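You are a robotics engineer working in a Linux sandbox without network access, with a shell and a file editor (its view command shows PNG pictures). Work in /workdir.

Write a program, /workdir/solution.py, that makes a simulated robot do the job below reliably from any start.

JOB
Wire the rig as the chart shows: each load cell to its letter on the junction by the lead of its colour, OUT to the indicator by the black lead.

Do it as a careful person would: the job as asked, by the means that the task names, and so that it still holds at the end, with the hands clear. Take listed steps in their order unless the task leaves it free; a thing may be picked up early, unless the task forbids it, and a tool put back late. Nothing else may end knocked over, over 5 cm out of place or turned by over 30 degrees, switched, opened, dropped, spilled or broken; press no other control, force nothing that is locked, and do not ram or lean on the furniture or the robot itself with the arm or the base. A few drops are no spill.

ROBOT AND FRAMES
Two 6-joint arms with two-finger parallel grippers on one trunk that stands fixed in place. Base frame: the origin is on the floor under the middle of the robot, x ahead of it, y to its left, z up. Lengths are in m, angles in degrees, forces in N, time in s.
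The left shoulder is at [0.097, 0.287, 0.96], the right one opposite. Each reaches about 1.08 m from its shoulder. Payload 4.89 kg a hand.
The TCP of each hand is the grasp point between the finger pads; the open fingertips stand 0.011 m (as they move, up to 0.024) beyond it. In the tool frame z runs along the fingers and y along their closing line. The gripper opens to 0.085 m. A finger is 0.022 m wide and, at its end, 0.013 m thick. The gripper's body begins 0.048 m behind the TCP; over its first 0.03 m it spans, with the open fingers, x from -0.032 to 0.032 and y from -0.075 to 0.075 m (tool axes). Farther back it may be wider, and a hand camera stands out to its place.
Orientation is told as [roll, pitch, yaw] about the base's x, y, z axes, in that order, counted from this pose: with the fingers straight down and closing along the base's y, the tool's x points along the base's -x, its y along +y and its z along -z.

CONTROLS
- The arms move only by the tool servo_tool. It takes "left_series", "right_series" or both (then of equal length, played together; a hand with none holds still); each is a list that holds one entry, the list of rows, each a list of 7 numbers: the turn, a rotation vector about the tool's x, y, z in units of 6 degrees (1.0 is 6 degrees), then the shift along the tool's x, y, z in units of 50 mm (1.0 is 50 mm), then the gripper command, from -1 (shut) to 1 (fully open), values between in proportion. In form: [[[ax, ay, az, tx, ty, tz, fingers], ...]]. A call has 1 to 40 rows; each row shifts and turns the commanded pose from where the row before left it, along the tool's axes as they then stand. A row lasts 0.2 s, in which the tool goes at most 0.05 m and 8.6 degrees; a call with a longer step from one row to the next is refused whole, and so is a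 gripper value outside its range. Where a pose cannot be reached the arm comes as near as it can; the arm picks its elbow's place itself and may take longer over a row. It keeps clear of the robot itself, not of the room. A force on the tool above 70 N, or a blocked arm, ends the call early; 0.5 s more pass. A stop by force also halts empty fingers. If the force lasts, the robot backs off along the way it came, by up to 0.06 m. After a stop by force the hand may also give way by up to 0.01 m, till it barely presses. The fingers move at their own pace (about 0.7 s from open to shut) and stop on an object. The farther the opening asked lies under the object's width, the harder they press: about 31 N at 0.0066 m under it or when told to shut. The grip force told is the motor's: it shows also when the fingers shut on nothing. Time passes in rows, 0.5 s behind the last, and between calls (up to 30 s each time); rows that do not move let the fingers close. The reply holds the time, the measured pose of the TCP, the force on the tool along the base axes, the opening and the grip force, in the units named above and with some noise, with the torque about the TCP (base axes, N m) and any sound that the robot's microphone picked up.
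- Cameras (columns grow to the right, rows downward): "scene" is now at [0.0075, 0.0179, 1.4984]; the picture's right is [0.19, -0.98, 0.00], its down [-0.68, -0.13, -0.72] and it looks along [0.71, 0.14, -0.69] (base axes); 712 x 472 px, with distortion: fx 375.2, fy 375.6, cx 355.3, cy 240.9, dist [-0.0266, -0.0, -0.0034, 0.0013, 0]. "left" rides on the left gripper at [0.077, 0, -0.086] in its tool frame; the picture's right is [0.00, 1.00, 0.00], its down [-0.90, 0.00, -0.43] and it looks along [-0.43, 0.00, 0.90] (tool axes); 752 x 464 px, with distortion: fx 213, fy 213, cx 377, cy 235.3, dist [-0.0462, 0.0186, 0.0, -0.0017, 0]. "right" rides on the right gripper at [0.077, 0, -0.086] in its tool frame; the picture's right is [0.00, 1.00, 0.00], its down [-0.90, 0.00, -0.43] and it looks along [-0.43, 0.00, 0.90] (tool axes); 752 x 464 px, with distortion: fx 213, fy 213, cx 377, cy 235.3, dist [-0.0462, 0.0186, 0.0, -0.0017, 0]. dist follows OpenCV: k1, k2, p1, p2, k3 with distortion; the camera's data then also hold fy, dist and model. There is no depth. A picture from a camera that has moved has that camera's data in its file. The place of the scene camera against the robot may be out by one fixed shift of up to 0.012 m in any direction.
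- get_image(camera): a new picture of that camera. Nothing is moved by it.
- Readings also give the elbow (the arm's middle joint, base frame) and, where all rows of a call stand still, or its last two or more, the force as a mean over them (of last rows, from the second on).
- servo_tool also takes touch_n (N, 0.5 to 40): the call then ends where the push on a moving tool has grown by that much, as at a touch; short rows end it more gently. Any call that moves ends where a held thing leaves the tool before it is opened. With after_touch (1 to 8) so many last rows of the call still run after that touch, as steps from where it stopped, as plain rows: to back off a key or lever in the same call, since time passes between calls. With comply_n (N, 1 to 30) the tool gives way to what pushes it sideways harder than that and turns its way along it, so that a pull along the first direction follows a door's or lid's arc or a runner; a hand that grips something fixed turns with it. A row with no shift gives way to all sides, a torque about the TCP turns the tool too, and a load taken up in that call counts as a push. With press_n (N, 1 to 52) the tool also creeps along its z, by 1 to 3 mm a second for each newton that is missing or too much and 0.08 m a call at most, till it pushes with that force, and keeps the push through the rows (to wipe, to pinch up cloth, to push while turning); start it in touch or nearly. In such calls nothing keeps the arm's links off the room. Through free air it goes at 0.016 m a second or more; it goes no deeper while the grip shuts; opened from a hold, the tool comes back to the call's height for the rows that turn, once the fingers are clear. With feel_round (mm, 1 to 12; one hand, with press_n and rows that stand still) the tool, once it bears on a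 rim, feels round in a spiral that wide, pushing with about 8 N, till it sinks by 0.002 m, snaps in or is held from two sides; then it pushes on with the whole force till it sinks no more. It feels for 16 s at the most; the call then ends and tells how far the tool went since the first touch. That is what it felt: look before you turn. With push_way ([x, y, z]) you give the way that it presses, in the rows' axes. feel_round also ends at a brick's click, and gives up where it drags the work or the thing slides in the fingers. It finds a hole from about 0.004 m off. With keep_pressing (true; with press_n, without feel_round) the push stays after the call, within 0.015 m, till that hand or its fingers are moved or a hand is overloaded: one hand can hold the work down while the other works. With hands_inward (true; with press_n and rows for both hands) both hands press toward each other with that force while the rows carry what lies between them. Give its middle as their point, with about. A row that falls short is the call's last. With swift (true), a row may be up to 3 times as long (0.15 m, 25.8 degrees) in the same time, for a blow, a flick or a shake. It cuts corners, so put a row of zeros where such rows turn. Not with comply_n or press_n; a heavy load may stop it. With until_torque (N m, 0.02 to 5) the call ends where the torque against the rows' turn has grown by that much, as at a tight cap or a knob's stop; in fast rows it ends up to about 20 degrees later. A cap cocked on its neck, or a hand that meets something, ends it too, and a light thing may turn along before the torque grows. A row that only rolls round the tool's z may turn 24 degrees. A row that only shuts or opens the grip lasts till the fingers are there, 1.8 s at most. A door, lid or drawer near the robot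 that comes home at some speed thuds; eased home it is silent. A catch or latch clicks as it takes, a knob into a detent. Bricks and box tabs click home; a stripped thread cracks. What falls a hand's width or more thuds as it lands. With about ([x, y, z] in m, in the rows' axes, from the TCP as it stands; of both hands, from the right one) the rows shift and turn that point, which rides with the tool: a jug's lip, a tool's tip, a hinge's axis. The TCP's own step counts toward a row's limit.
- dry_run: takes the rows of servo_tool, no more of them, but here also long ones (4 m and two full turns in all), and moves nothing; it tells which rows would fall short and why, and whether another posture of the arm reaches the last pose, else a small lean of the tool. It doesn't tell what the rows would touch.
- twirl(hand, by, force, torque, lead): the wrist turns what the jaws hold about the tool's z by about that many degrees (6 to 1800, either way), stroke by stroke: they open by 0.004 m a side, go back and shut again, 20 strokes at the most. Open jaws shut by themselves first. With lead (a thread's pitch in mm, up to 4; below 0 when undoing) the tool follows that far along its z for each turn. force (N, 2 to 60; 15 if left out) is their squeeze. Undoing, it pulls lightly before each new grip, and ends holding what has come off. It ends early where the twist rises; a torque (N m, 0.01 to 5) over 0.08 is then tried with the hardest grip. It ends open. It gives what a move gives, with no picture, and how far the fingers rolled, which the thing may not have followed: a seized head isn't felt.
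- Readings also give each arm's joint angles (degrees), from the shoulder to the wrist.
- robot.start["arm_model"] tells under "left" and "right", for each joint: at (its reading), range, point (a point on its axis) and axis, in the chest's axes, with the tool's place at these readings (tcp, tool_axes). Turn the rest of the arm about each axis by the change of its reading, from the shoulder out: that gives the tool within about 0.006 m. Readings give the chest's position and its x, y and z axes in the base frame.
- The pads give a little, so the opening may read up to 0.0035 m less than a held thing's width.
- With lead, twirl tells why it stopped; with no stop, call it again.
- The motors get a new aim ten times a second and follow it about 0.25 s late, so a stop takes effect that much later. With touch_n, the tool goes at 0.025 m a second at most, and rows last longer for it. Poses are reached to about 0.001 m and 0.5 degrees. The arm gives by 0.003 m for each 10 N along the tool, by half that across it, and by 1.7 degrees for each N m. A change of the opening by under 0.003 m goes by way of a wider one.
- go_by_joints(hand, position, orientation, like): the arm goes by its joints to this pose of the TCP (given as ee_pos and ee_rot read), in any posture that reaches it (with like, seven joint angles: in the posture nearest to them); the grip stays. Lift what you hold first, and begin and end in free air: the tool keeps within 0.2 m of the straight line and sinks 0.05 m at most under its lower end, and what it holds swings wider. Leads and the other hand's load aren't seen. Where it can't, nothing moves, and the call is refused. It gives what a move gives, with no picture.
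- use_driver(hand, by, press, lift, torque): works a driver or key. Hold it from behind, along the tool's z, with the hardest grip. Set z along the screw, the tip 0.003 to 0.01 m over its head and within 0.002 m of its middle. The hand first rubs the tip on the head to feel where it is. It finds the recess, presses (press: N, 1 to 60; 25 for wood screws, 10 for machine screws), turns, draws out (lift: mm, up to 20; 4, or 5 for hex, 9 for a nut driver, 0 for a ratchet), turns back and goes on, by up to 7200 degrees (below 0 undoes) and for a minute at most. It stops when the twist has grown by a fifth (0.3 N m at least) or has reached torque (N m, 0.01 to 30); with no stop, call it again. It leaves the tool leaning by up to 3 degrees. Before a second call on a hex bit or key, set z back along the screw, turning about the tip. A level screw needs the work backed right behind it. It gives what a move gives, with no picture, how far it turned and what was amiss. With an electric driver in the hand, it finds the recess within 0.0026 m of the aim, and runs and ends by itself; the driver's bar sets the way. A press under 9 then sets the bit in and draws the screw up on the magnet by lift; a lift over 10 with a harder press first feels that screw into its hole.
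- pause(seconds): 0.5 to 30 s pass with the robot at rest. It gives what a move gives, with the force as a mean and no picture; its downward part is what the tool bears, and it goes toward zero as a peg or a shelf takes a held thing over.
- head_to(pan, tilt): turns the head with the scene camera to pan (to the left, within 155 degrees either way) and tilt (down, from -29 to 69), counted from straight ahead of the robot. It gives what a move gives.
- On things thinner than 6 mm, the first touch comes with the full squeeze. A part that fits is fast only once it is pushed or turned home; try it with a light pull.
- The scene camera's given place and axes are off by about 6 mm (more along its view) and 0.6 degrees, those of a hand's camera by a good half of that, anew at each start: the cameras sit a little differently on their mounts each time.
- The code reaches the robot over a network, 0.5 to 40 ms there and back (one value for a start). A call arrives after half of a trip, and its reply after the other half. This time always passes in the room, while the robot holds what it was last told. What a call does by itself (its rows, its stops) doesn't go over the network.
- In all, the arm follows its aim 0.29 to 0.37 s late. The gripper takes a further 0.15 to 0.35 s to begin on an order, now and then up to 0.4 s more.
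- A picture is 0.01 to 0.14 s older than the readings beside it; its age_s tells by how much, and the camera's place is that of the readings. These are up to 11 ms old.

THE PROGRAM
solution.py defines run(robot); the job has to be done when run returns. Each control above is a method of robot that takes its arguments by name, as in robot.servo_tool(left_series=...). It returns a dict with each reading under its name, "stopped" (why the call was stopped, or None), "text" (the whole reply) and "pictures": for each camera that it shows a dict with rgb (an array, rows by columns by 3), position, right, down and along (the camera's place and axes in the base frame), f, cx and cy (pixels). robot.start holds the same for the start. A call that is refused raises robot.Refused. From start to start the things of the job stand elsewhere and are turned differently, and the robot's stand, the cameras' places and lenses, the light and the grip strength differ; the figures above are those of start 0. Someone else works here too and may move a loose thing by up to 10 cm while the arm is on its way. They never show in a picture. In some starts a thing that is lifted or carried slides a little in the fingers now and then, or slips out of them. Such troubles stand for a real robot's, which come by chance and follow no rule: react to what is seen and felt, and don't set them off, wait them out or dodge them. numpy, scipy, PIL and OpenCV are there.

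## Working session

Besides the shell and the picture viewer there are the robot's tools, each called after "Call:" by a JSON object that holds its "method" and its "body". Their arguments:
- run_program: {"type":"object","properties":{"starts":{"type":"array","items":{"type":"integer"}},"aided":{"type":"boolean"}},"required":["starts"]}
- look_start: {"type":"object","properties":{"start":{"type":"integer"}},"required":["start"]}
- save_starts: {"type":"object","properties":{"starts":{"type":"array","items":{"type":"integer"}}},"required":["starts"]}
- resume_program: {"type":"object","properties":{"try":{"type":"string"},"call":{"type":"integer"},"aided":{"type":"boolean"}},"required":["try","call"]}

Start 0 reads:
t: 0.0
left_ee_pos: [0.5618, 0.4208, 1.0896]
left_ee_rot: [0.0, 0.0, 0.0]
left_wrist_force: [0.0, 0.1, -0.4]
left_moment: [0.01, 0.03, -0.04]
left_finger_gap: 0.0851
left_finger_force: 0.0
left_joint angles: [-15.6, -0.7, 0.0, 98.5, 97.8, 90.0, -15.6]
left_elbow: [0.0541, 0.4101, 1.3836]
right_ee_pos: [0.5314, -0.178, 1.0405]
right_ee_rot: [0.0, 0.0, 0.0]
right_wrist_force: [-0.3, 0.7, 0.3]
right_moment: [-0.01, 0.02, 0.0]
right_finger_gap: 0.0853
right_finger_force: 0.1
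right_joint angles: [12.5, 4.6, 0.0, 100.4, 104.9, 90.0, 12.5]
right_elbow: [0.093, -0.4077, 1.383]
chest position: [0.0, -0.0001, 0.9601]
chest axes: [[1.0, 0.0, 0.0], [0.0, 1.0, 0.0], [0.0, 0.0, 1.0]]
head pan, tilt: [10.9, 43.8]
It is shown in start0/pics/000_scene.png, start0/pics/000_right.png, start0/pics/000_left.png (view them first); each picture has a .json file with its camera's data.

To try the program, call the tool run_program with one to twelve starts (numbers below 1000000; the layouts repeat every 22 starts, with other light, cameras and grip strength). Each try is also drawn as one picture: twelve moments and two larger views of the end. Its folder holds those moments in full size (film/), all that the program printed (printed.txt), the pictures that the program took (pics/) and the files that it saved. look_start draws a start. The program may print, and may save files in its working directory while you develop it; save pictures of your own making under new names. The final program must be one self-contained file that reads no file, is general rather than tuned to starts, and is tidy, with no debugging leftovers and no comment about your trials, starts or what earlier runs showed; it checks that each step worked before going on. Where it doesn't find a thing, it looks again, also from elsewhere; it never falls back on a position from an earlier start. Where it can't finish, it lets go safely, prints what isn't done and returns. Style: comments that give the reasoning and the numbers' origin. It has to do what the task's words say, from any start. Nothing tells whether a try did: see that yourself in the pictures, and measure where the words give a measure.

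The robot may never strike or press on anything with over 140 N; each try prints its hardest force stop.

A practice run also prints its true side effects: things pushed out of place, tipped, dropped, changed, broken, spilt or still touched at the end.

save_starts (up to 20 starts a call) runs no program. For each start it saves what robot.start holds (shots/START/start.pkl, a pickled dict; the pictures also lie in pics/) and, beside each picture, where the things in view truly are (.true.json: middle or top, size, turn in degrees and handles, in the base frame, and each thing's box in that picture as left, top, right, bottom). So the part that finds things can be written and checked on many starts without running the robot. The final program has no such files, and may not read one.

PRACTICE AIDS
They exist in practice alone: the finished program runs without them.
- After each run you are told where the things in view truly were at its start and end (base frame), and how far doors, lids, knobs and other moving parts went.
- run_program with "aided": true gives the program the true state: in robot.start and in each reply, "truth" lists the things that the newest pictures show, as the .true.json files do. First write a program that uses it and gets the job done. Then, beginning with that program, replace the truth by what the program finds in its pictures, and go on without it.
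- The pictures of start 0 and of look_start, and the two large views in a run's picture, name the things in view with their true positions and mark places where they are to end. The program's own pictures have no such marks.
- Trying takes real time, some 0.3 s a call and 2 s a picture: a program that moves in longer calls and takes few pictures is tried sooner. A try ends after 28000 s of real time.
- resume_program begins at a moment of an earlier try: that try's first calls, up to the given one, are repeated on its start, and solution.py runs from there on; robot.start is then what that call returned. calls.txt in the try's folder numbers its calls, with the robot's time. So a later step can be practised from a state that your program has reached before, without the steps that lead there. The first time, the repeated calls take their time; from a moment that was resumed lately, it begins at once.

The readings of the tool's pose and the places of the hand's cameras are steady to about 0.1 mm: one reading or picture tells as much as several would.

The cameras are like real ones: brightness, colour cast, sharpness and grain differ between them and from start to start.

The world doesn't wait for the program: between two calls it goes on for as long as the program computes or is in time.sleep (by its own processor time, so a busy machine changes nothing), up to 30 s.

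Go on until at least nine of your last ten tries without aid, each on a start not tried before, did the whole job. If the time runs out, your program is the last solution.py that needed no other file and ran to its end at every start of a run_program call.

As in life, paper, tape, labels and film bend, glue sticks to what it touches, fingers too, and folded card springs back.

```bash
cd /workdir; ls -laR . | head -50; cat start0/pics/*.json; nproc; free -g; python3 -c "import numpy, scipy, cv2, PIL; print(numpy.__version__, scipy.__version__, cv2.__version__, PIL.__version__)"
```

```text
.:
total 16
drwxr-xr-x  4 agent agent 4096 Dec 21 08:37 .
drwxr-xr-x 22 root  root  4096 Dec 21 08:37 ..
drwxr-xr-x  2 agent agent 4096 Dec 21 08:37 pics
drwxr-xr-x  3 agent agent 4096 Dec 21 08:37 start0

./pics:
total 8
drwxr-xr-x 2 agent agent 4096 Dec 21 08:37 .
drwxr-xr-x 4 agent agent 4096 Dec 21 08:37 ..

./start0:
total 12
drwxr-xr-x 3 agent agent 4096 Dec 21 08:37 .
drwxr-xr-x 4 agent agent 4096 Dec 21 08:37 ..
drwxr-xr-x 2 agent agent 4096 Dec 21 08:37 pics

./start0/pics:
total 1276
drwxr-xr-x 2 agent agent   4096 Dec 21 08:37 .
drwxr-xr-x 3 agent agent   4096 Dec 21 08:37 ..
-rw-r--r-- 1 agent agent    271 Jan  1  1970 000_left.json
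-rw-r--r-- 1 agent agent 420117 Jan  1  1970 000_left.png
-rw-r--r-- 1 agent agent    274 Jan  1  1970 000_right.json
-rw-r--r-- 1 agent agent 414119 Jan  1  1970 000_right.png
-rw-r--r-- 1 agent agent    274 Jan  1  1970 000_scene.json
-rw-r--r-- 1 agent agent 445321 Jan  1  1970 000_scene.png
{"position": [0.4847, 0.4209, 1.1757], "right": [-0.0001, 1.0, 0.0001], "down": [0.9025, 0.0001, 0.4307], "along": [0.4307, 0.0002, -0.9025], "f": 213.0, "cx": 377.0, "cy": 235.3, "fy": 213.0, "dist": [-0.0462, 0.0186, 0.0, -0.0017, 0], "model": "radial", "age_s": 0.093}{"position": [0.4546, -0.1787, 1.1269], "right": [-0.0003, 1.0, -0.0002], "down": [0.9024, 0.0003, 0.4308], "along": [0.4308, -0.0001, -0.9024], "f": 213.0, "cx": 377.0, "cy": 235.3, "fy": 213.0, "dist": [-0.0462, 0.0186, 0.0, -0.0017, 0], "model": "radial", "age_s": 0.087}{"position": [0.0075, 0.0179, 1.4984], "right": [0.1884, -0.9821, 0.0], "down": [-0.6793, -0.1303, -0.7222], "along": [0.7093, 0.136, -0.6917], "f": 375.2, "cx": 355.3, "cy": 240.9, "fy": 375.6, "dist": [-0.0266, -0.0, -0.0034, 0.0013, 0], "model": "radial", "age_s": 0.117}2
               total        used        free      shared  buff/cache   available
Mem:               3           0           3           0           0           3
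Swap:              0           0           0
2.3.5 1.16.1 4.12.0 12.3.0
```

View /workdir/start0/pics/000_scene.png

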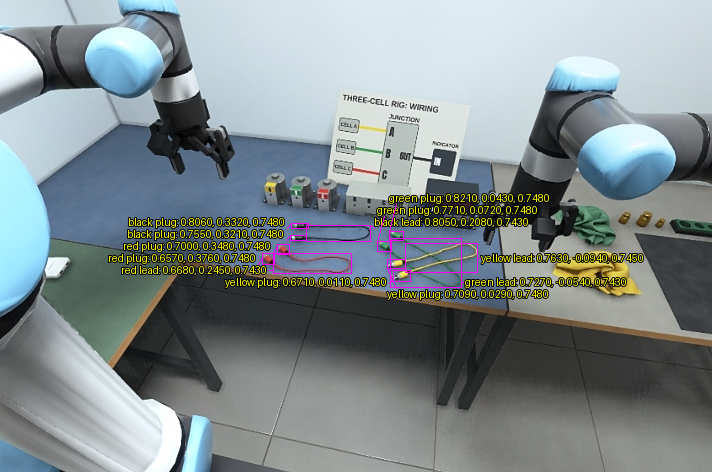

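View /workdir/start0/pics/000_right.png

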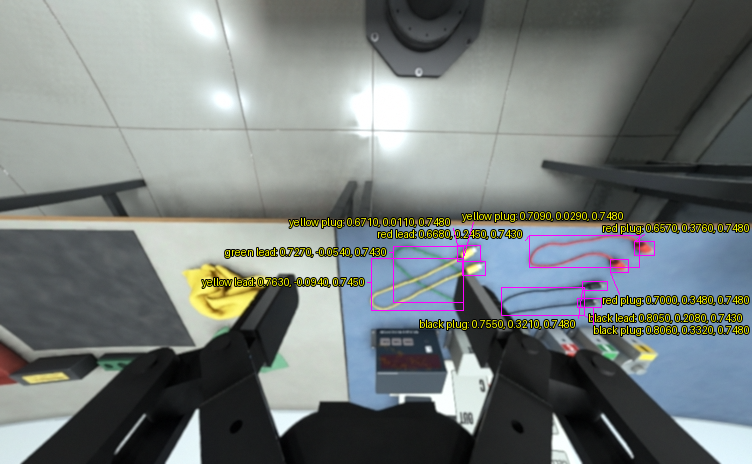

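View /workdir/start0/pics/000_left.png

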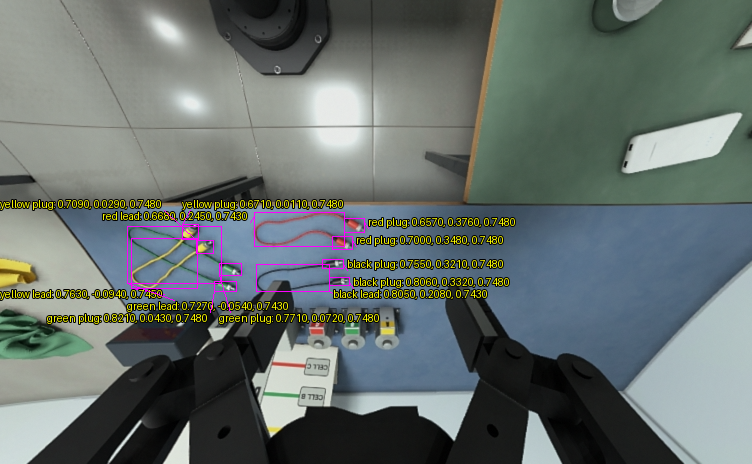

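Call:
{"method": "save_starts", "body": {"starts": [0,1,2,3,4,5,6,7,8,9,10,11]}}

```text
shots/0: start.pkl, pics/000_scene.true.json, pics/000_right.true.json, pics/000_left.true.json
shots/1: start.pkl, pics/000_scene.true.json, pics/000_right.true.json, pics/000_left.true.json
shots/2: start.pkl, pics/000_scene.true.json, pics/000_right.true.json, pics/000_left.true.json
shots/3: start.pkl, pics/000_scene.true.json, pics/000_right.true.json, pics/000_left.true.json
shots/4: start.pkl, pics/000_scene.true.json, pics/000_right.true.json, pics/000_left.true.json
shots/5: start.pkl, pics/000_scene.true.json, pics/000_right.true.json, pics/000_left.true.json
shots/6: start.pkl, pics/000_scene.true.json, pics/000_right.true.json, pics/000_left.true.json
shots/7: start.pkl, pics/000_scene.true.json, pics/000_right.true.json, pics/000_left.true.json
shots/8: start.pkl, pics/000_scene.true.json, pics/000_right.true.json, pics/000_left.true.json
shots/9: start.pkl, pics/000_scene.true.json, pics/000_right.true.json, pics/000_left.true.json
shots/10: start.pkl, pics/000_scene.true.json, pics/000_right.true.json, pics/000_left.true.json
shots/11: start.pkl, pics/000_scene.true.json, pics/000_right.true.json, pics/000_left.true.json
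```

Call:
{"method": "look_start", "body": {"start": 1}}

```text
t: 0.0
left_ee_pos: [0.5343, 0.4083, 1.0229]
left_ee_rot: [0.0, 0.0, 0.0]
left_wrist_force: [-1.0, 0.5, 0.5]
left_moment: [-0.02, 0.03, 0.01]
left_finger_gap: 0.085
left_finger_force: 0.0
left_joint angles: [-15.0, -2.4, 0.0, 110.2, 107.8, 90.0, -14.9]
left_elbow: [0.0465, 0.4098, 1.3874]
right_ee_pos: [0.5467, -0.1235, 1.1026]
right_ee_rot: [0.1, -0.1, 0.0]
right_wrist_force: [-0.1, -0.8, -0.2]
right_moment: [-0.01, 0.01, -0.01]
right_finger_gap: 0.0852
right_finger_force: 0.1
right_joint angles: [17.7, 8.5, 0.0, 86.7, 95.3, 89.9, 17.7]
right_elbow: [0.1167, -0.3953, 1.3785]
chest position: [0.0001, 0.0001, 0.9598]
chest axes: [[1.0, 0.0004, 0.0], [-0.0004, 1.0, 0.0], [0.0, 0.0, 1.0]]
head pan, tilt: [5.9, 39.4]
pictures: runs/002_start1/pics/000_scene.png, runs/002_start1/pics/000_right.png, runs/002_start1/pics/000_left.png
```

```bash
cd /workdir; ls -R shots/0; cat shots/0/pics/000_scene.true.json; python3 -c "
import pickle
d=pickle.load(open('shots/0/start.pkl','rb'))
for k,v in d.items():
    if k=='pictures':
        for c,p in v.items():
            print(c,{kk:(vv if kk!='rgb' else vv.shape) for kk,vv in p.items()})
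    else: print(k,repr(v))
"
```

```text
shots/0:
pics
start.pkl

shots/0/pics:
000_left.json
000_left.png
000_left.true.json
000_right.json
000_right.png
000_right.true.json
000_scene.json
000_scene.png
000_scene.true.json
{"time_s": 0.0, "things": [{"name": "red lead", "centre": [0.668, 0.245, 0.743], "corners": [[0.644, 0.357, 0.748], [0.667, 0.158, 0.742], [0.703, 0.162, 0.742], [0.688, 0.329, 0.748]], "top_z": 0.748, "box": [273, 253, 351, 273]}, {"name": "red plug", "centre": [0.657, 0.376, 0.748], "size": [0.016, 0.016, 0.05], "yaw": -33.0, "tilt": 90, "foot_top_z": [0.74, 0.756], "box": [262, 253, 274, 264]}, {"name": "red plug", "centre": [0.7, 0.348, 0.748], "size": [0.016, 0.016, 0.05], "yaw": -33.0, "tilt": 90, "foot_top_z": [0.74, 0.756], "box": [277, 244, 289, 254]}, {"name": "black lead", "centre": [0.805, 0.208, 0.743], "corners": [[0.759, 0.299, 0.748], [0.805, 0.128, 0.742], [0.843, 0.135, 0.742], [0.81, 0.309, 0.748]], "top_z": 0.748, "box": [306, 225, 370, 241]}, {"name": "black plug", "centre": [0.755, 0.321, 0.748], "size": [0.016, 0.016, 0.05], "yaw": 12.0, "tilt": 90, "foot_top_z": [0.74, 0.756], "box": [290, 235, 306, 240]}, {"name": "black plug", "centre": [0.806, 0.332, 0.748], "size": [0.016, 0.016, 0.05], "yaw": 12.0, "tilt": 90, "foot_top_z": [0.74, 0.756], "box": [291, 223, 308, 228]}, {"name": "yellow lead", "centre": [0.763, -0.094, 0.745], "corners": [[0.685, -0.007, 0.748], [0.8, -0.186, 0.743], [0.83, -0.165, 0.742], [0.72, 0.01, 0.748]], "top_z": 0.748, "box": [405, 243, 477, 272]}, {"name": "yellow plug", "centre": [0.671, 0.011, 0.748], "size": [0.016, 0.016, 0.05], "yaw": -140.0, "tilt": 90, "foot_top_z": [0.739, 0.757], "box": [393, 270, 410, 281]}, {"name": "yellow plug", "centre": [0.709, 0.029, 0.748], "size": [0.016, 0.016, 0.05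], "yaw": 29.0, "tilt": 90, "foot_top_z": [0.739, 0.756], "box": [387, 259, 405, 268]}, {"name": "green lead", "centre": [0.727, -0.054, 0.743], "corners": [[0.663, -0.117, 0.742], [0.696, -0.14, 0.742], [0.811, 0.023, 0.748], [0.758, 0.053, 0.748]], "top_z": 0.748, "box": [390, 238, 461, 287]}, {"name": "green plug", "centre": [0.771, 0.072, 0.748], "size": [0.016, 0.016, 0.05], "yaw": -35.0, "tilt": 90, "foot_top_z": [0.74, 0.756], "box": [377, 241, 391, 251]}, {"name": "green plug", "centre": [0.821, 0.043, 0.748], "size": [0.016, 0.016, 0.05], "yaw": 154.0, "tilt": 90, "foot_top_z": [0.74, 0.756], "box": [389, 231, 403, 240]}]}stopped None
text 't: 0.0\nleft_ee_pos: [0.5618, 0.4208, 1.0896]\nleft_ee_rot: [0.0, 0.0, 0.0]\nleft_wrist_force: [0.0, 0.1, -0.4]\nleft_moment: [0.01, 0.03, -0.04]\nleft_finger_gap: 0.0851\nleft_finger_force: 0.0\nleft_joint angles: [-15.6, -0.7, 0.0, 98.5, 97.8, 90.0, -15.6]\nleft_elbow: [0.0541, 0.4101, 1.3836]\nright_ee_pos: [0.5314, -0.178, 1.0405]\nright_ee_rot: [0.0, 0.0, 0.0]\nright_wrist_force: [-0.3, 0.7, 0.3]\nright_moment: [-0.01, 0.02, 0.0]\nright_finger_gap: 0.0853\nright_finger_force: 0.1\nright_joint angles: [12.5, 4.6, 0.0, 100.4, 104.9, 90.0, 12.5]\nright_elbow: [0.093, -0.4077, 1.383]\nchest position: [0.0, -0.0001, 0.9601]\nchest axes: [[1.0, 0.0, 0.0], [0.0, 1.0, 0.0], [0.0, 0.0, 1.0]]\nhead pan, tilt: [10.9, 43.8]'
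t 0.0
left_ee_pos [0.5618, 0.4208, 1.0896]
left_ee_rot [0.0, 0.0, 0.0]
left_wrist_force [0.0, 0.1, -0.4]
left_moment [0.01, 0.03, -0.04]
left_finger_gap 0.0851
left_finger_force 0.0
left_joint angles [-15.6, -0.7, 0.0, 98.5, 97.8, 90.0, -15.6]
left_elbow [0.0541, 0.4101, 1.3836]
right_ee_pos [0.5314, -0.178, 1.0405]
right_ee_rot [0.0, 0.0, 0.0]
right_wrist_force [-0.3, 0.7, 0.3]
right_moment [-0.01, 0.02, 0.0]
right_finger_gap 0.0853
right_finger_force 0.1
right_joint angles [12.5, 4.6, 0.0, 100.4, 104.9, 90.0, 12.5]
right_elbow [0.093, -0.4077, 1.383]
chest position [0.0, -0.0001, 0.9601]
chest axes [[1.0, 0.0, 0.0], [0.0, 1.0, 0.0], [0.0, 0.0, 1.0]]
head pan, tilt [10.9, 43.8]
scene {'position': array([0.0075, 0.0179, 1.4984]), 'right': array([ 0.1884, -0.9821,  0.    ]), 'down': array([-0.6793, -0.1303, -0.7222]), 'along': array([ 0.7093,  0.136 , -0.6917]), 'f': 375.2, 'cx': 355.3, 'cy': 240.9, 'fy': 375.6, 'dist': array([-0.0266, -0.    , -0.0034,  0.0013,  0.    ]), 'model': 'radial', 'age_s': 0.117, 'rgb': (472, 712, 3)}
right {'position': array([ 0.4546, -0.1787,  1.1269]), 'right': array([-3.e-04,  1.e+00, -2.e-04]), 'down': array([9.024e-01, 3.000e-04, 4.308e-01]), 'along': array([ 4.308e-01, -1.000e-04, -9.024e-01]), 'f': 213.0, 'cx': 377.0, 'cy': 235.3, 'fy': 213.0, 'dist': array([-0.0462,  0.0186,  0.    , -0.0017,  0.    ]), 'model': 'radial', 'age_s': 0.087, 'rgb': (464, 752, 3)}
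left {'position': array([0.4847, 0.4209, 1.1757]), 'right': array([-1.e-04,  1.e+00,  1.e-04]), 'down': array([9.025e-01, 1.000e-04, 4.307e-01]), 'along': array([ 4.307e-01,  2.000e-04, -9.025e-01]), 'f': 213.0, 'cx': 377.0, 'cy': 235.3, 'fy': 213.0, 'dist': array([-0.0462,  0.0186,  0.    , -0.0017,  0.    ]), 'model': 'radial', 'age_s': 0.093, 'rgb': (464, 752, 3)}
arm_model {'left': {'at': [-15.57, -0.68, 0.0, 98.49, 97.82, 90.0, -15.57], 'range': [[-170.0, 170.0], [-95.0, 112.0], [0.0, 0.0], [2.0, 164.0], [-66.0, 273.0], [-170.0, 170.0], [-175.0, 175.0]], 'point': [[0.06, 0.42, 0.0], [0.097, 0.2871, 0.0], [0.097, 0.2871, 0.0], [0.057, 0.4119, 0.425], [0.4311, 0.5161, 0.3717], [0.4652, 0.3938, 0.3717], [0.5616, 0.4206, 0.2717]], 'axis': [[0.0, 0.0, -1.0], [-0.2684, 0.9633, 0.0], [0.0, 0.0, 0.0], [-0.2684, 0.9633, 0.0], [0.2684, -0.9633, 0.0], [0.9633, 0.2684, 0.0], [0.0, 0.0, 1.0]], 'slides': [False, False, False, False, False, False, False], 'tcp': [0.5616, 0.4206, 0.1296], 'tool_axes': [[-1.0, 0.0, 0.0], [0.0, 1.0, 0.0], [0.0, 0.0, -1.0]]}, 'right': {'at': [12.52, 4.58, 0.0, 100.36, 104.95, 90.0, 12.51], 'range': [[-170.0, 170.0], [-95.0, 112.0], [0.0, 0.0], [2.0, 164.0], [-66.0, 273.0], [-170.0, 170.0], [-175.0, 175.0]], 'point': [[0.06, -0.42, 0.0], [0.0301, -0.2853, 0.0], [0.0301, -0.2853, 0.0], [0.0916, -0.4058, 0.4236], [0.4614, -0.3237, 0.3226], [0.4339, -0.1997, 0.3226], [0.5315, -0.1781, 0.2226]], 'axis': [[0.0, 0.0, 1.0], [-0.2167, 0.9762, 0.0], [0.0, 0.0, 0.0], [-0.2167, 0.9762, 0.0], [0.2167, -0.9762, 0.0], [-0.9762, -0.2167, -0.0001], [0.0001, 0.0, -1.0]], 'slides': [False, False, False, False, False, False, False], 'tcp': [0.5315, -0.1781, 0.0805], 'tool_axes': [[-1.0, -0.0001, -0.0001], [-0.0001, 1.0, 0.0], [0.0001, 0.0, -1.0]]}}
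```

Call:
{"method": "save_starts", "body": {"starts": [12,13,14,15,16,17,18,19,20,21]}}

```text
shots/12: start.pkl, pics/000_scene.true.json, pics/000_right.true.json, pics/000_left.true.json
shots/13: start.pkl, pics/000_scene.true.json, pics/000_right.true.json, pics/000_left.true.json
shots/14: start.pkl, pics/000_scene.true.json, pics/000_right.true.json, pics/000_left.true.json
shots/15: start.pkl, pics/000_scene.true.json, pics/000_right.true.json, pics/000_left.true.json
shots/16: start.pkl, pics/000_scene.true.json, pics/000_right.true.json, pics/000_left.true.json
shots/17: start.pkl, pics/000_scene.true.json, pics/000_right.true.json, pics/000_left.true.json
shots/18: start.pkl, pics/000_scene.true.json, pics/000_right.true.json, pics/000_left.true.json
shots/19: start.pkl, pics/000_scene.true.json, pics/000_right.true.json, pics/000_left.true.json
shots/20: start.pkl, pics/000_scene.true.json, pics/000_right.true.json, pics/000_left.true.json
shots/21: start.pkl, pics/000_scene.true.json, pics/000_right.true.json, pics/000_left.true.json
```

```bash
cd /workdir; mkdir -p tmp; cat > tmp/mont.py <<'E'
import pickle, numpy as np, cv2
from PIL import Image
for g,(a,b) in enumerate([(0,6),(6,12),(12,18),(18,22)]):
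    ims=[]
    for s in range(a,b):
        d=pickle.load(open(f'shots/{s}/start.pkl','rb'))
        im=d['pictures']['scene']['rgb'].copy()
        cv2.putText(im,str(s),(10,30),0,1,(255,0,0),2)
        ims.append(im)
    H=max(i.shape[0] for i in ims);W=max(i.shape[1] for i in ims)
    o=np.zeros((H*3,W*2,3),np.uint8)
    for k,i in enumerate(ims):
        o[(k//2)*H:(k//2)*H+i.shape[0],(k%2)*W:(k%2)*W+i.shape[1]]=i
    Image.fromarray(o).save(f'tmp/m{g}.png')
for s in range(22):
    d=pickle.load(open(f'shots/{s}/start.pkl','rb'))
    print(s,[(c,p['rgb'].shape,p['f']) for c,p in d['pictures'].items()], d['left_ee_pos'],d['right_ee_pos'],d['chest position'])
d=pickle.load(open(f'shots/0/start.pkl','rb'))
im=Image.fromarray(d['pictures']['scene']['rgb']).crop((240,70,520,310)).resize((1400,1200),Image.BICUBIC);im.save('tmp/c0.png')
E
python3 tmp/mont.py
```

```text
0 [('scene', (472, 712, 3), 375.2), ('right', (464, 752, 3), 213.0), ('left', (464, 752, 3), 213.0)] [0.5618, 0.4208, 1.0896] [0.5314, -0.178, 1.0405] [0.0, -0.0001, 0.9601]
1 [('scene', (472, 712, 3), 331.1), ('right', (464, 752, 3), 213.0), ('left', (464, 752, 3), 213.0)] [0.5343, 0.4083, 1.0229] [0.5467, -0.1235, 1.1026] [0.0001, 0.0001, 0.9598]
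2 [('scene', (472, 712, 3), 365.6), ('right', (464, 752, 3), 213.0), ('left', (464, 752, 3), 213.0)] [0.597, 0.4377, 1.0125] [0.6082, -0.148, 1.0359] [0.0001, 0.0002, 0.9598]
3 [('scene', (472, 712, 3), 324.1), ('right', (464, 752, 3), 213.0), ('left', (464, 752, 3), 213.0)] [0.535, 0.3045, 1.0633] [0.5561, -0.0704, 1.0746] [-0.0, -0.0001, 0.9598]
4 [('scene', (472, 712, 3), 332.4), ('right', (464, 752, 3), 213.0), ('left', (464, 752, 3), 213.0)] [0.6509, 0.405, 1.0967] [0.5416, -0.1451, 1.0095] [-0.0, -0.0, 0.9599]
5 [('scene', (472, 712, 3), 290.3), ('right', (464, 752, 3), 213.0), ('left', (464, 752, 3), 213.0)] [0.5623, 0.2917, 1.0799] [0.5382, -0.1572, 1.0801] [-0.0, 0.0, 0.96]
6 [('scene', (472, 712, 3), 346.3), ('right', (464, 752, 3), 213.0), ('left', (464, 752, 3), 213.0)] [0.6196, 0.3104, 1.0117] [0.5361, -0.1641, 1.0859] [0.0001, -0.0001, 0.96]
7 [('scene', (472, 712, 3), 332.9), ('right', (464, 752, 3), 213.0), ('left', (464, 752, 3), 213.0)] [0.5141, 0.2233, 1.0215] [0.5169, -0.2168, 1.0884] [-0.0, 0.0002, 0.96]
8 [('scene', (472, 712, 3), 354.4), ('right', (464, 752, 3), 213.0), ('left', (464, 752, 3), 213.0)] [0.5279, 0.3339, 1.1098] [0.5361, -0.1637, 1.025] [-0.0, -0.0, 0.96]
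9 [('scene', (472, 712, 3), 308.3), ('right', (464, 752, 3), 213.0), ('left', (464, 752, 3), 213.0)] [0.5078, 0.3659, 1.0807] [0.598, -0.1237, 1.0685] [0.0002, 0.0001, 0.9601]
10 [('scene', (472, 712, 3), 288.7), ('right', (464, 752, 3), 213.0), ('left', (464, 752, 3), 213.0)] [0.6503, 0.3245, 1.0872] [0.5534, -0.0895, 1.0376] [-0.0, 0.0001, 0.9603]
11 [('scene', (472, 712, 3), 313.6), ('right', (464, 752, 3), 213.0), ('left', (464, 752, 3), 213.0)] [0.5429, 0.454, 1.0443] [0.5558, -0.0728, 1.014] [-0.0, -0.0001, 0.9599]
12 [('scene', (472, 712, 3), 324.3), ('right', (464, 752, 3), 213.0), ('left', (464, 752, 3), 213.0)] [0.5215, 0.2875, 1.0733] [0.6652, -0.277, 1.0785] [0.0, -0.0001, 0.9602]
13 [('scene', (472, 712, 3), 351.9), ('right', (464, 752, 3), 213.0), ('left', (464, 752, 3), 213.0)] [0.5279, 0.2911, 1.1033] [0.5393, -0.1528, 1.1046] [0.0001, -0.0002, 0.9599]
14 [('scene', (472, 712, 3), 306.4), ('right', (464, 752, 3), 213.0), ('left', (464, 752, 3), 213.0)] [0.6365, 0.4632, 1.0087] [0.5567, -0.0661, 1.0794] [-0.0, 0.0001, 0.96]
15 [('scene', (472, 712, 3), 306.3), ('right', (464, 752, 3), 213.0), ('left', (464, 752, 3), 213.0)] [0.5118, 0.3372, 1.1176] [0.5918, -0.2058, 1.0751] [0.0001, 0.0002, 0.9601]
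16 [('scene', (472, 712, 3), 355.8), ('right', (464, 752, 3), 213.0), ('left', (464, 752, 3), 213.0)] [0.5263, 0.3212, 1.0555] [0.6443, -0.1429, 1.0162] [-0.0, -0.0001, 0.9599]
17 [('scene', (472, 712, 3), 308.2), ('right', (464, 752, 3), 213.0), ('left', (464, 752, 3), 213.0)] [0.5092, 0.3346, 1.022] [0.5441, -0.1344, 1.1072] [0.0001, 0.0, 0.96]
18 [('scene', (472, 712, 3), 351.2), ('right', (464, 752, 3), 213.0), ('left', (464, 752, 3), 213.0)] [0.4955, 0.2618, 1.1166] [0.5526, -0.0945, 1.0794] [-0.0, 0.0, 0.96]
19 [('scene', (472, 712, 3), 372.3), ('right', (464, 752, 3), 213.0), ('left', (464, 752, 3), 213.0)] [0.5534, 0.2959, 1.0671] [0.5299, -0.1823, 1.0903] [0.0002, -0.0001, 0.9601]
20 [('scene', (472, 712, 3), 342.8), ('right', (464, 752, 3), 213.0), ('left', (464, 752, 3), 213.0)] [0.5525, 0.3536, 1.099] [0.5488, -0.113, 1.0945] [-0.0001, -0.0002, 0.9602]
21 [('scene', (472, 712, 3), 312.4), ('right', (464, 752, 3), 213.0), ('left', (464, 752, 3), 213.0)] [0.653, 0.4492, 1.0112] [0.5408, -0.1478, 1.111] [0.0, 0.0001, 0.9601]
```

View /workdir/tmp/c0.png

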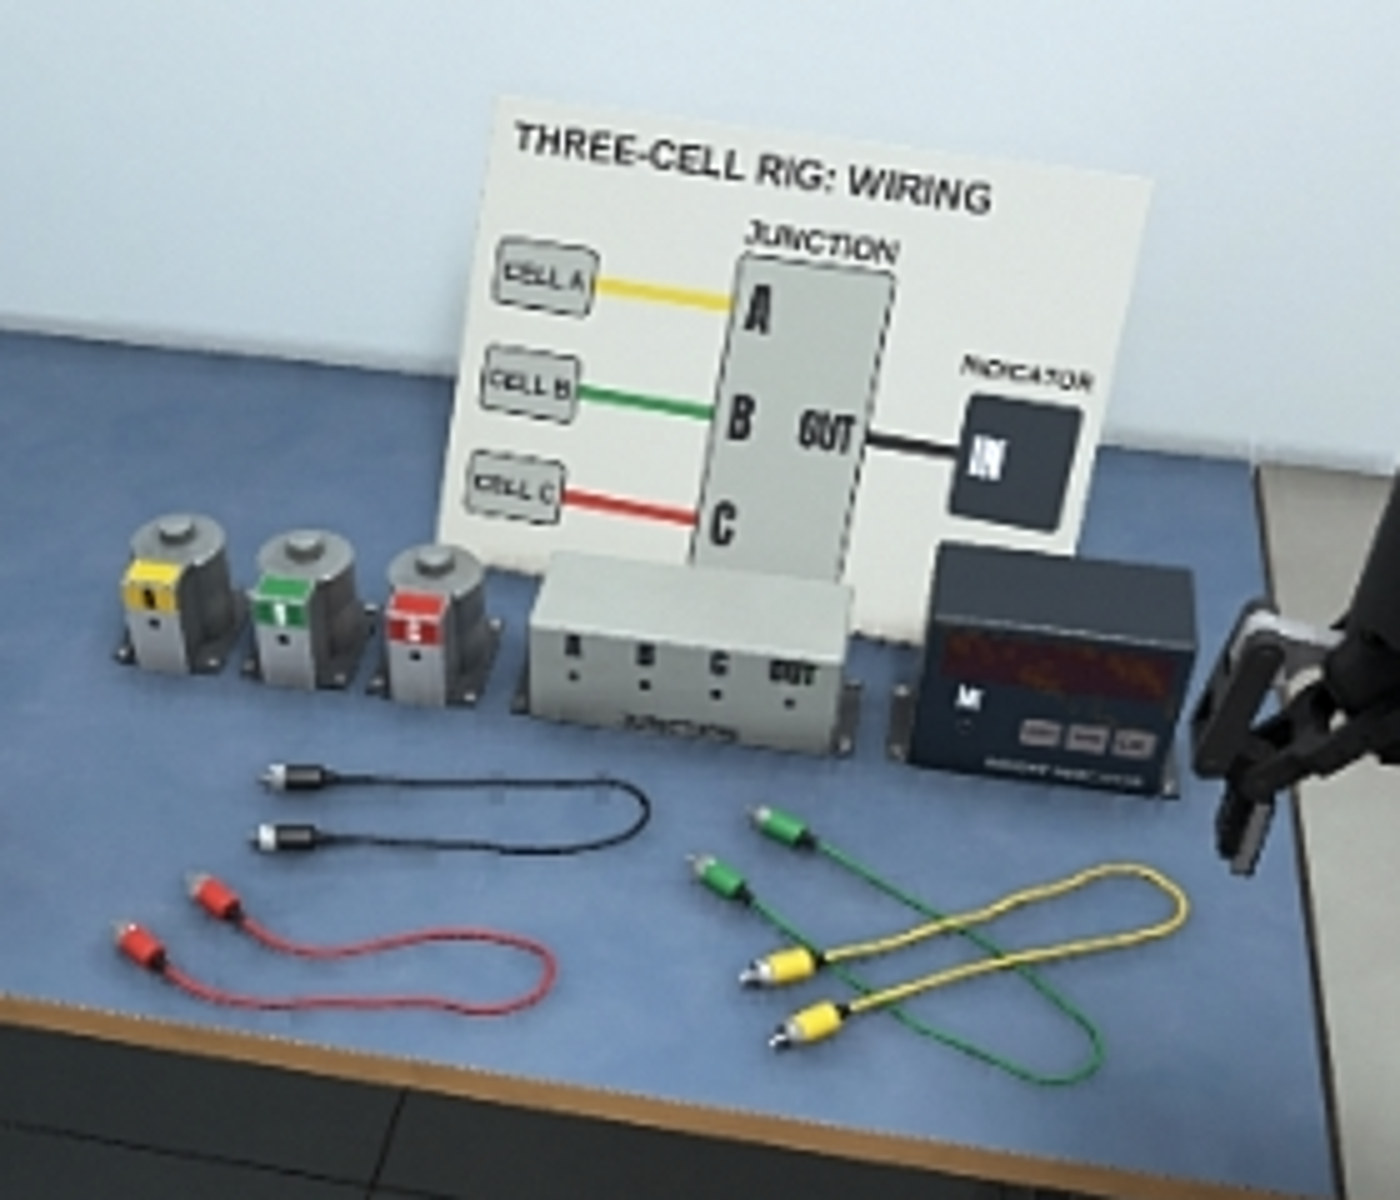

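View /workdir/tmp/m0.png

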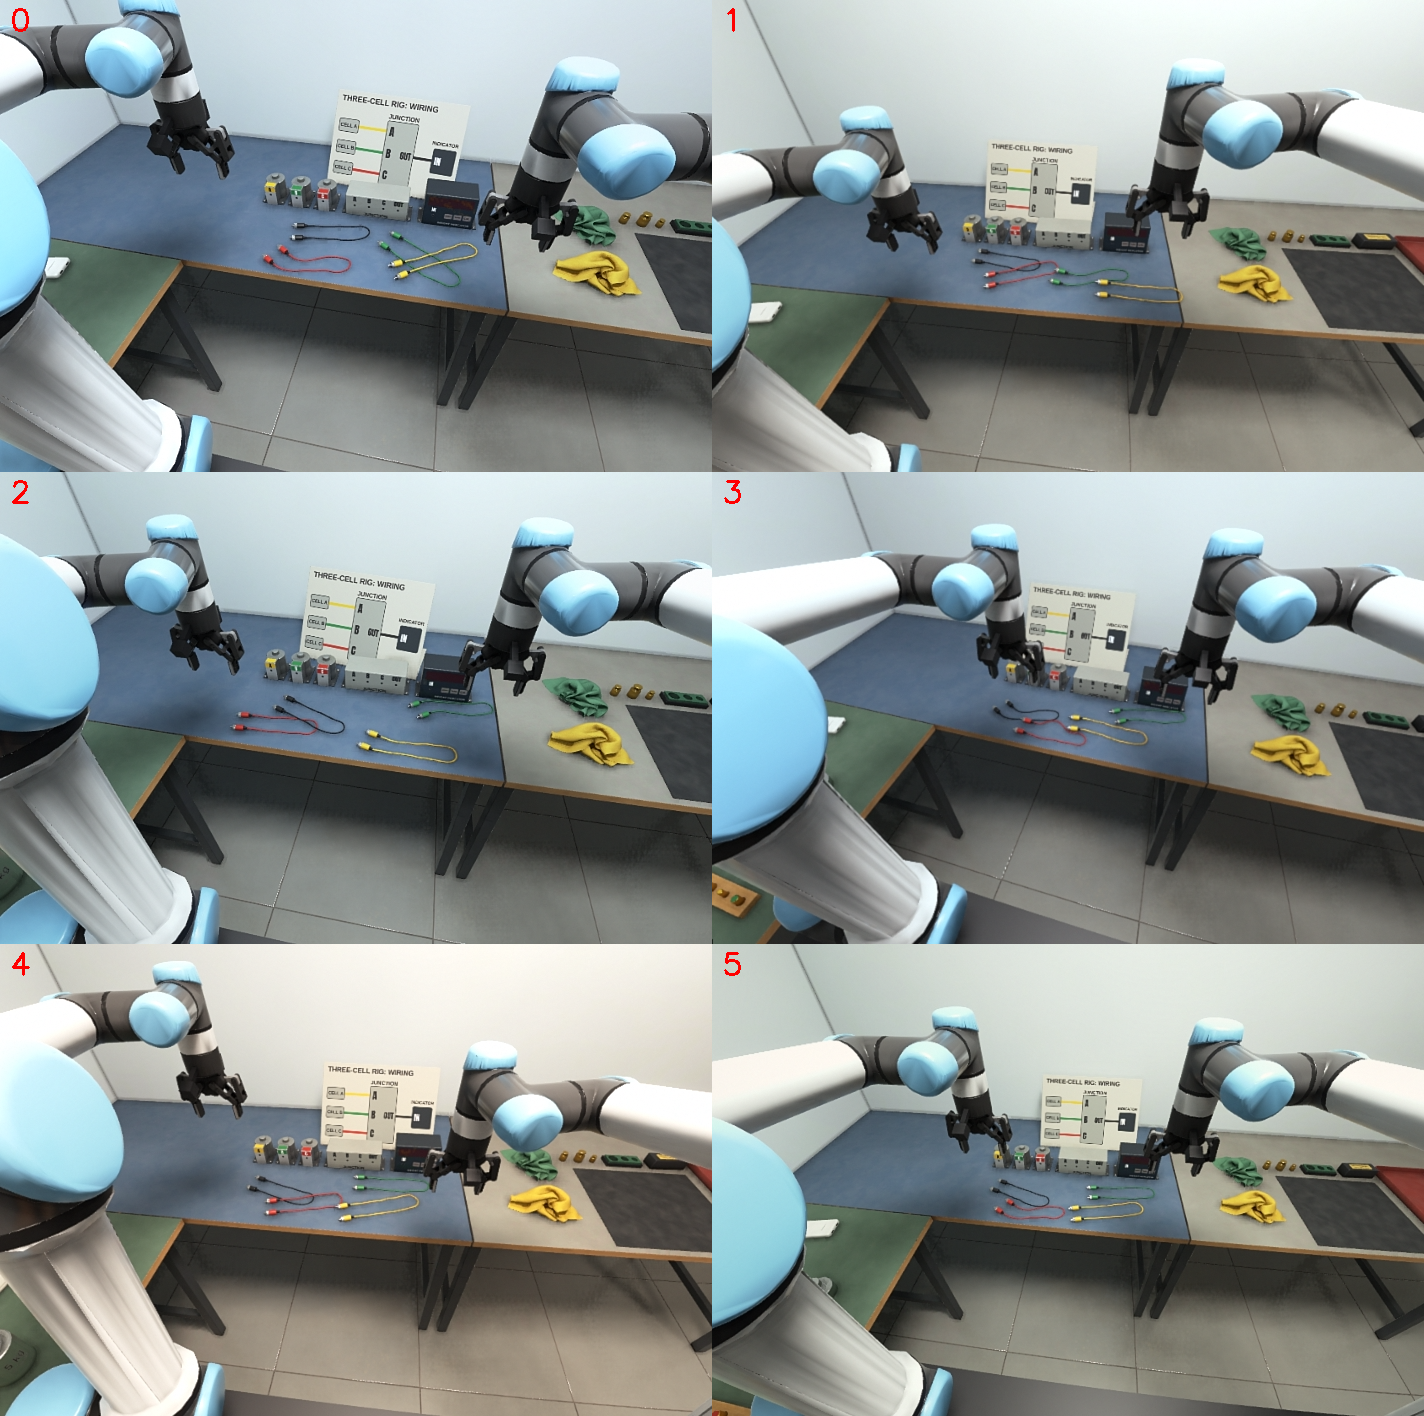

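```bash
cd /workdir; cat > tmp/mont2.py <<'E'
import pickle, numpy as np, cv2, json
from PIL import Image
def proj(p,P):
    P=np.asarray(P,float)-p['position']
    c=np.stack([P@p['right'],P@p['down'],P@p['along']],-1)
    K=np.array([[p['f'],0,p['cx']],[0,p['fy'],p['cy']],[0,0,1]])
    return cv2.projectPoints(c.reshape(-1,1,3),np.zeros(3),np.zeros(3),K,np.array(p['dist'],float))[0].reshape(-1,2)
ims=[]
for s in range(22):
    d=pickle.load(open(f'shots/{s}/start.pkl','rb'))
    p=d['pictures']['scene']
    t=json.load(open(f'shots/{s}/pics/000_scene.true.json'))
    c=np.mean([x['centre'] for x in t['things'] if 'lead' in x['name']],0)
    uv=proj(p,[c+[0.1,0,0.04]])[0]
    k=p['f']/375
    im=Image.fromarray(p['rgb']).crop((uv[0]-140*k,uv[1]-115*k,uv[0]+140*k,uv[1]+95*k)).resize((480,360),Image.BICUBIC)
    im=np.array(im);cv2.putText(im,str(s),(10,30),0,1,(255,0,0),2)
    ims.append(im)
    print(s,sorted(set(x['name'] for x in t['things'])-{f'{c} {k}' for c in ['red','green','yellow','black'] for k in ['lead','plug']}))
    for x in t['things']:
        if 'plug' in x['name']: print('    ',x['name'],x['centre'],x['yaw'],x['tilt'],x['foot_top_z'])
ims+= [ims[0]*0]*2
for g in range(2):
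    Image.fromarray(np.vstack([np.hstack(ims[g*12+r*3:g*12+r*3+3]) for r in range(4)])).save(f'tmp/n{g}.png')
E
python3 tmp/mont2.py | head -120
```

```text
0 []
     red plug [0.657, 0.376, 0.748] -33.0 90 [0.74, 0.756]
     red plug [0.7, 0.348, 0.748] -33.0 90 [0.74, 0.756]
     black plug [0.755, 0.321, 0.748] 12.0 90 [0.74, 0.756]
     black plug [0.806, 0.332, 0.748] 12.0 90 [0.74, 0.756]
     yellow plug [0.671, 0.011, 0.748] -140.0 90 [0.739, 0.757]
     yellow plug [0.709, 0.029, 0.748] 29.0 90 [0.739, 0.756]
     green plug [0.771, 0.072, 0.748] -35.0 90 [0.74, 0.756]
     green plug [0.821, 0.043, 0.748] 154.0 90 [0.74, 0.756]
1 []
     red plug [0.69, 0.315, 0.748] 25.0 90 [0.739, 0.757]
     red plug [0.736, 0.329, 0.748] 23.0 90 [0.739, 0.757]
     black plug [0.791, 0.391, 0.748] -4.0 90 [0.74, 0.756]
     black plug [0.843, 0.386, 0.748] 173.0 90 [0.74, 0.756]
     yellow plug [0.687, -0.029, 0.748] 0.0 90 [0.74, 0.756]
     yellow plug [0.739, -0.029, 0.748] 0.0 90 [0.74, 0.756]
     green plug [0.726, 0.119, 0.748] 167.0 90 [0.74, 0.756]
     green plug [0.775, 0.106, 0.748] -13.0 90 [0.74, 0.756]
2 []
     red plug [0.663, 0.47, 0.748] 6.0 90 [0.74, 0.756]
     red plug [0.715, 0.475, 0.748] 6.0 90 [0.74, 0.756]
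     black plug [0.759, 0.383, 0.748] 163.0 89 [0.739, 0.757]
     black plug [0.808, 0.365, 0.748] 159.0 90 [0.739, 0.757]
     yellow plug [0.66, 0.109, 0.748] -16.0 90 [0.74, 0.756]
     yellow plug [0.709, 0.094, 0.748] -17.0 90 [0.74, 0.756]
     green plug [0.811, -0.044, 0.748] -144.0 90 [0.74, 0.756]
     green plug [0.853, -0.014, 0.748] 36.0 90 [0.74, 0.756]
3 []
     red plug [0.656, 0.373, 0.748] -6.0 90 [0.74, 0.756]
     red plug [0.707, 0.367, 0.748] -6.0 90 [0.74, 0.756]
     black plug [0.729, 0.488, 0.748] -35.0 90 [0.74, 0.756]
     black plug [0.771, 0.458, 0.748] -34.0 90 [0.74, 0.756]
     yellow plug [0.713, 0.21, 0.748] 7.0 90 [0.74, 0.756]
     yellow plug [0.764, 0.216, 0.748] 7.0 90 [0.74, 0.756]
     green plug [0.788, 0.065, 0.748] -150.0 90 [0.74, 0.756]
     green plug [0.833, 0.091, 0.748] 30.0 90 [0.74, 0.756]
4 []
     red plug [0.659, 0.343, 0.748] 15.0 90 [0.737, 0.758]
     red plug [0.709, 0.356, 0.747] 14.0 90 [0.737, 0.758]
     black plug [0.757, 0.438, 0.748] -16.0 90 [0.74, 0.756]
     black plug [0.807, 0.424, 0.748] -15.0 90 [0.74, 0.756]
     yellow plug [0.659, 0.113, 0.748] 20.0 90 [0.74, 0.756]
     yellow plug [0.708, 0.13, 0.748] 20.0 90 [0.74, 0.756]
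     green plug [0.796, 0.085, 0.748] -179.0 90 [0.74, 0.756]
     green plug [0.848, 0.088, 0.748] 177.0 90 [0.74, 0.756]
5 []
     red plug [0.661, 0.336, 0.748] -31.0 90 [0.74, 0.756]
     red plug [0.705, 0.308, 0.748] -32.0 90 [0.74, 0.756]
     black plug [0.759, 0.379, 0.748] -18.0 90 [0.74, 0.756]
     black plug [0.808, 0.363, 0.748] -18.0 90 [0.74, 0.756]
     yellow plug [0.652, 0.063, 0.748] 14.0 90 [0.74, 0.756]
     yellow plug [0.703, 0.076, 0.748] 15.0 90 [0.74, 0.756]
     green plug [0.764, 0.012, 0.748] -173.0 90 [0.74, 0.756]
     green plug [0.815, 0.019, 0.748] 10.0 90 [0.74, 0.756]
6 []
     red plug [0.674, 0.376, 0.748] -3.0 90 [0.74, 0.756]
     red plug [0.726, 0.373, 0.748] -3.0 90 [0.74, 0.756]
     black plug [0.812, 0.248, 0.748] -37.0 90 [0.74, 0.756]
     black plug [0.854, 0.217, 0.748] -36.0 90 [0.74, 0.756]
     yellow plug [0.659, -0.049, 0.748] 33.0 90 [0.738, 0.758]
     yellow plug [0.702, -0.021, 0.747] 33.0 90 [0.737, 0.758]
     green plug [0.792, -0.054, 0.747] -163.0 90 [0.737, 0.758]
     green plug [0.838, -0.04, 0.748] 16.0 90 [0.739, 0.757]
7 []
     red plug [0.683, 0.25, 0.748] 7.0 90 [0.74, 0.756]
     red plug [0.734, 0.252, 0.748] 9.0 90 [0.74, 0.756]
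     black plug [0.751, 0.334, 0.748] -2.0 90 [0.74, 0.756]
     black plug [0.803, 0.333, 0.748] -4.0 90 [0.74, 0.756]
     yellow plug [0.659, -0.032, 0.748] -2.0 90 [0.74, 0.756]
     yellow plug [0.711, -0.034, 0.748] -2.0 90 [0.74, 0.756]
     green plug [0.813, -0.028, 0.748] 163.0 90 [0.74, 0.756]
     green plug [0.862, -0.043, 0.748] -16.0 90 [0.74, 0.756]
8 []
     red plug [0.74, 0.481, 0.748] -145.0 90 [0.74, 0.756]
     red plug [0.782, 0.511, 0.748] 35.0 90 [0.74, 0.756]
     black plug [0.797, 0.363, 0.748] -33.0 90 [0.74, 0.756]
     black plug [0.84, 0.334, 0.748] -33.0 90 [0.74, 0.756]
     yellow plug [0.653, 0.02, 0.748] 5.0 90 [0.74, 0.756]
     yellow plug [0.705, 0.024, 0.748] 5.0 90 [0.74, 0.756]
     green plug [0.796, 0.014, 0.748] -152.0 90 [0.74, 0.756]
     green plug [0.842, 0.038, 0.748] 28.0 90 [0.74, 0.756]
9 []
     red plug [0.702, 0.512, 0.748] 23.0 90 [0.74, 0.756]
     red plug [0.75, 0.532, 0.748] 23.0 90 [0.74, 0.756]
     black plug [0.776, 0.334, 0.748] -3.0 90 [0.74, 0.756]
     black plug [0.828, 0.331, 0.748] -1.0 90 [0.74, 0.756]
     yellow plug [0.681, 0.09, 0.748] 5.0 90 [0.74, 0.756]
     yellow plug [0.733, 0.095, 0.748] 6.0 90 [0.74, 0.756]
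     green plug [0.833, 0.123, 0.748] -174.0 90 [0.74, 0.756]
     green plug [0.877, 0.135, 0.748] 11.0 90 [0.74, 0.756]
10 []
     red plug [0.665, 0.38, 0.748] 12.0 90 [0.74, 0.756]
     red plug [0.715, 0.391, 0.748] 12.0 90 [0.74, 0.756]
     black plug [0.827, 0.392, 0.748] -5.0 90 [0.74, 0.756]
     black plug [0.878, 0.387, 0.748] -5.0 90 [0.74, 0.756]
     yellow plug [0.677, 0.051, 0.748] 19.0 90 [0.74, 0.756]
     yellow plug [0.724, 0.066, 0.748] 17.0 90 [0.74, 0.757]
     green plug [0.828, 0.037, 0.748] -32.0 90 [0.738, 0.757]
     green plug [0.872, 0.008, 0.748] -34.0 90 [0.739, 0.757]
11 []
     red plug [0.669, 0.53, 0.748] 2.0 90 [0.74, 0.756]
     red plug [0.721, 0.532, 0.748] 2.0 90 [0.74, 0.756]
     black plug [0.834, 0.465, 0.748] -7.0 90 [0.74, 0.756]
     black plug [0.885, 0.459, 0.748] -6.0 90 [0.74, 0.756]
     yellow plug [0.684, 0.226, 0.748] -35.0 90 [0.74, 0.756]
     yellow plug [0.726, 0.196, 0.748] -35.0 90 [0.74, 0.756]
     green plug [0.812, 0.227, 0.748] -164.0 90 [0.74, 0.756]
     green plug [0.862, 0.242, 0.748] 16.0 90 [0.74, 0.756]
12 ['yellow duster']
     red plug [0.712, 0.418, 0.748] 22.0 90 [0.74, 0.756]
     red plug [0.76, 0.436, 0.748] 21.0 90 [0.74, 0.756]
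     black plug [0.779, 0.289, 0.748] -10.0 90 [0.74, 0.756]
     black plug [0.83, 0.279, 0.748] -10.0 90 [0.74, 0.756]
     yellow plug [0.681, -0.026, 0.748] -158.0 90 [0.739, 0.757]
     yellow plug [0.728, -0.002, 0.748] 27.0 90 [0.74, 0.756]
     green plug [0.801, -0.065, 0.748] -32.0 90 [0.739, 0.757]
     green plug [0.84, -0.092, 0.748] -42.0 90 [0.738, 0.758]
13 []
     red plug [0.79, 0.504, 0.748] 31.0 90 [0.74, 0.756]
     red plug [0.834, 0.531, 0.748] 31.0 90 [0.74, 0.756]Exception ignored on flushing sys.stdout:
BrokenPipeError: [Errno 32] Broken pipe
```

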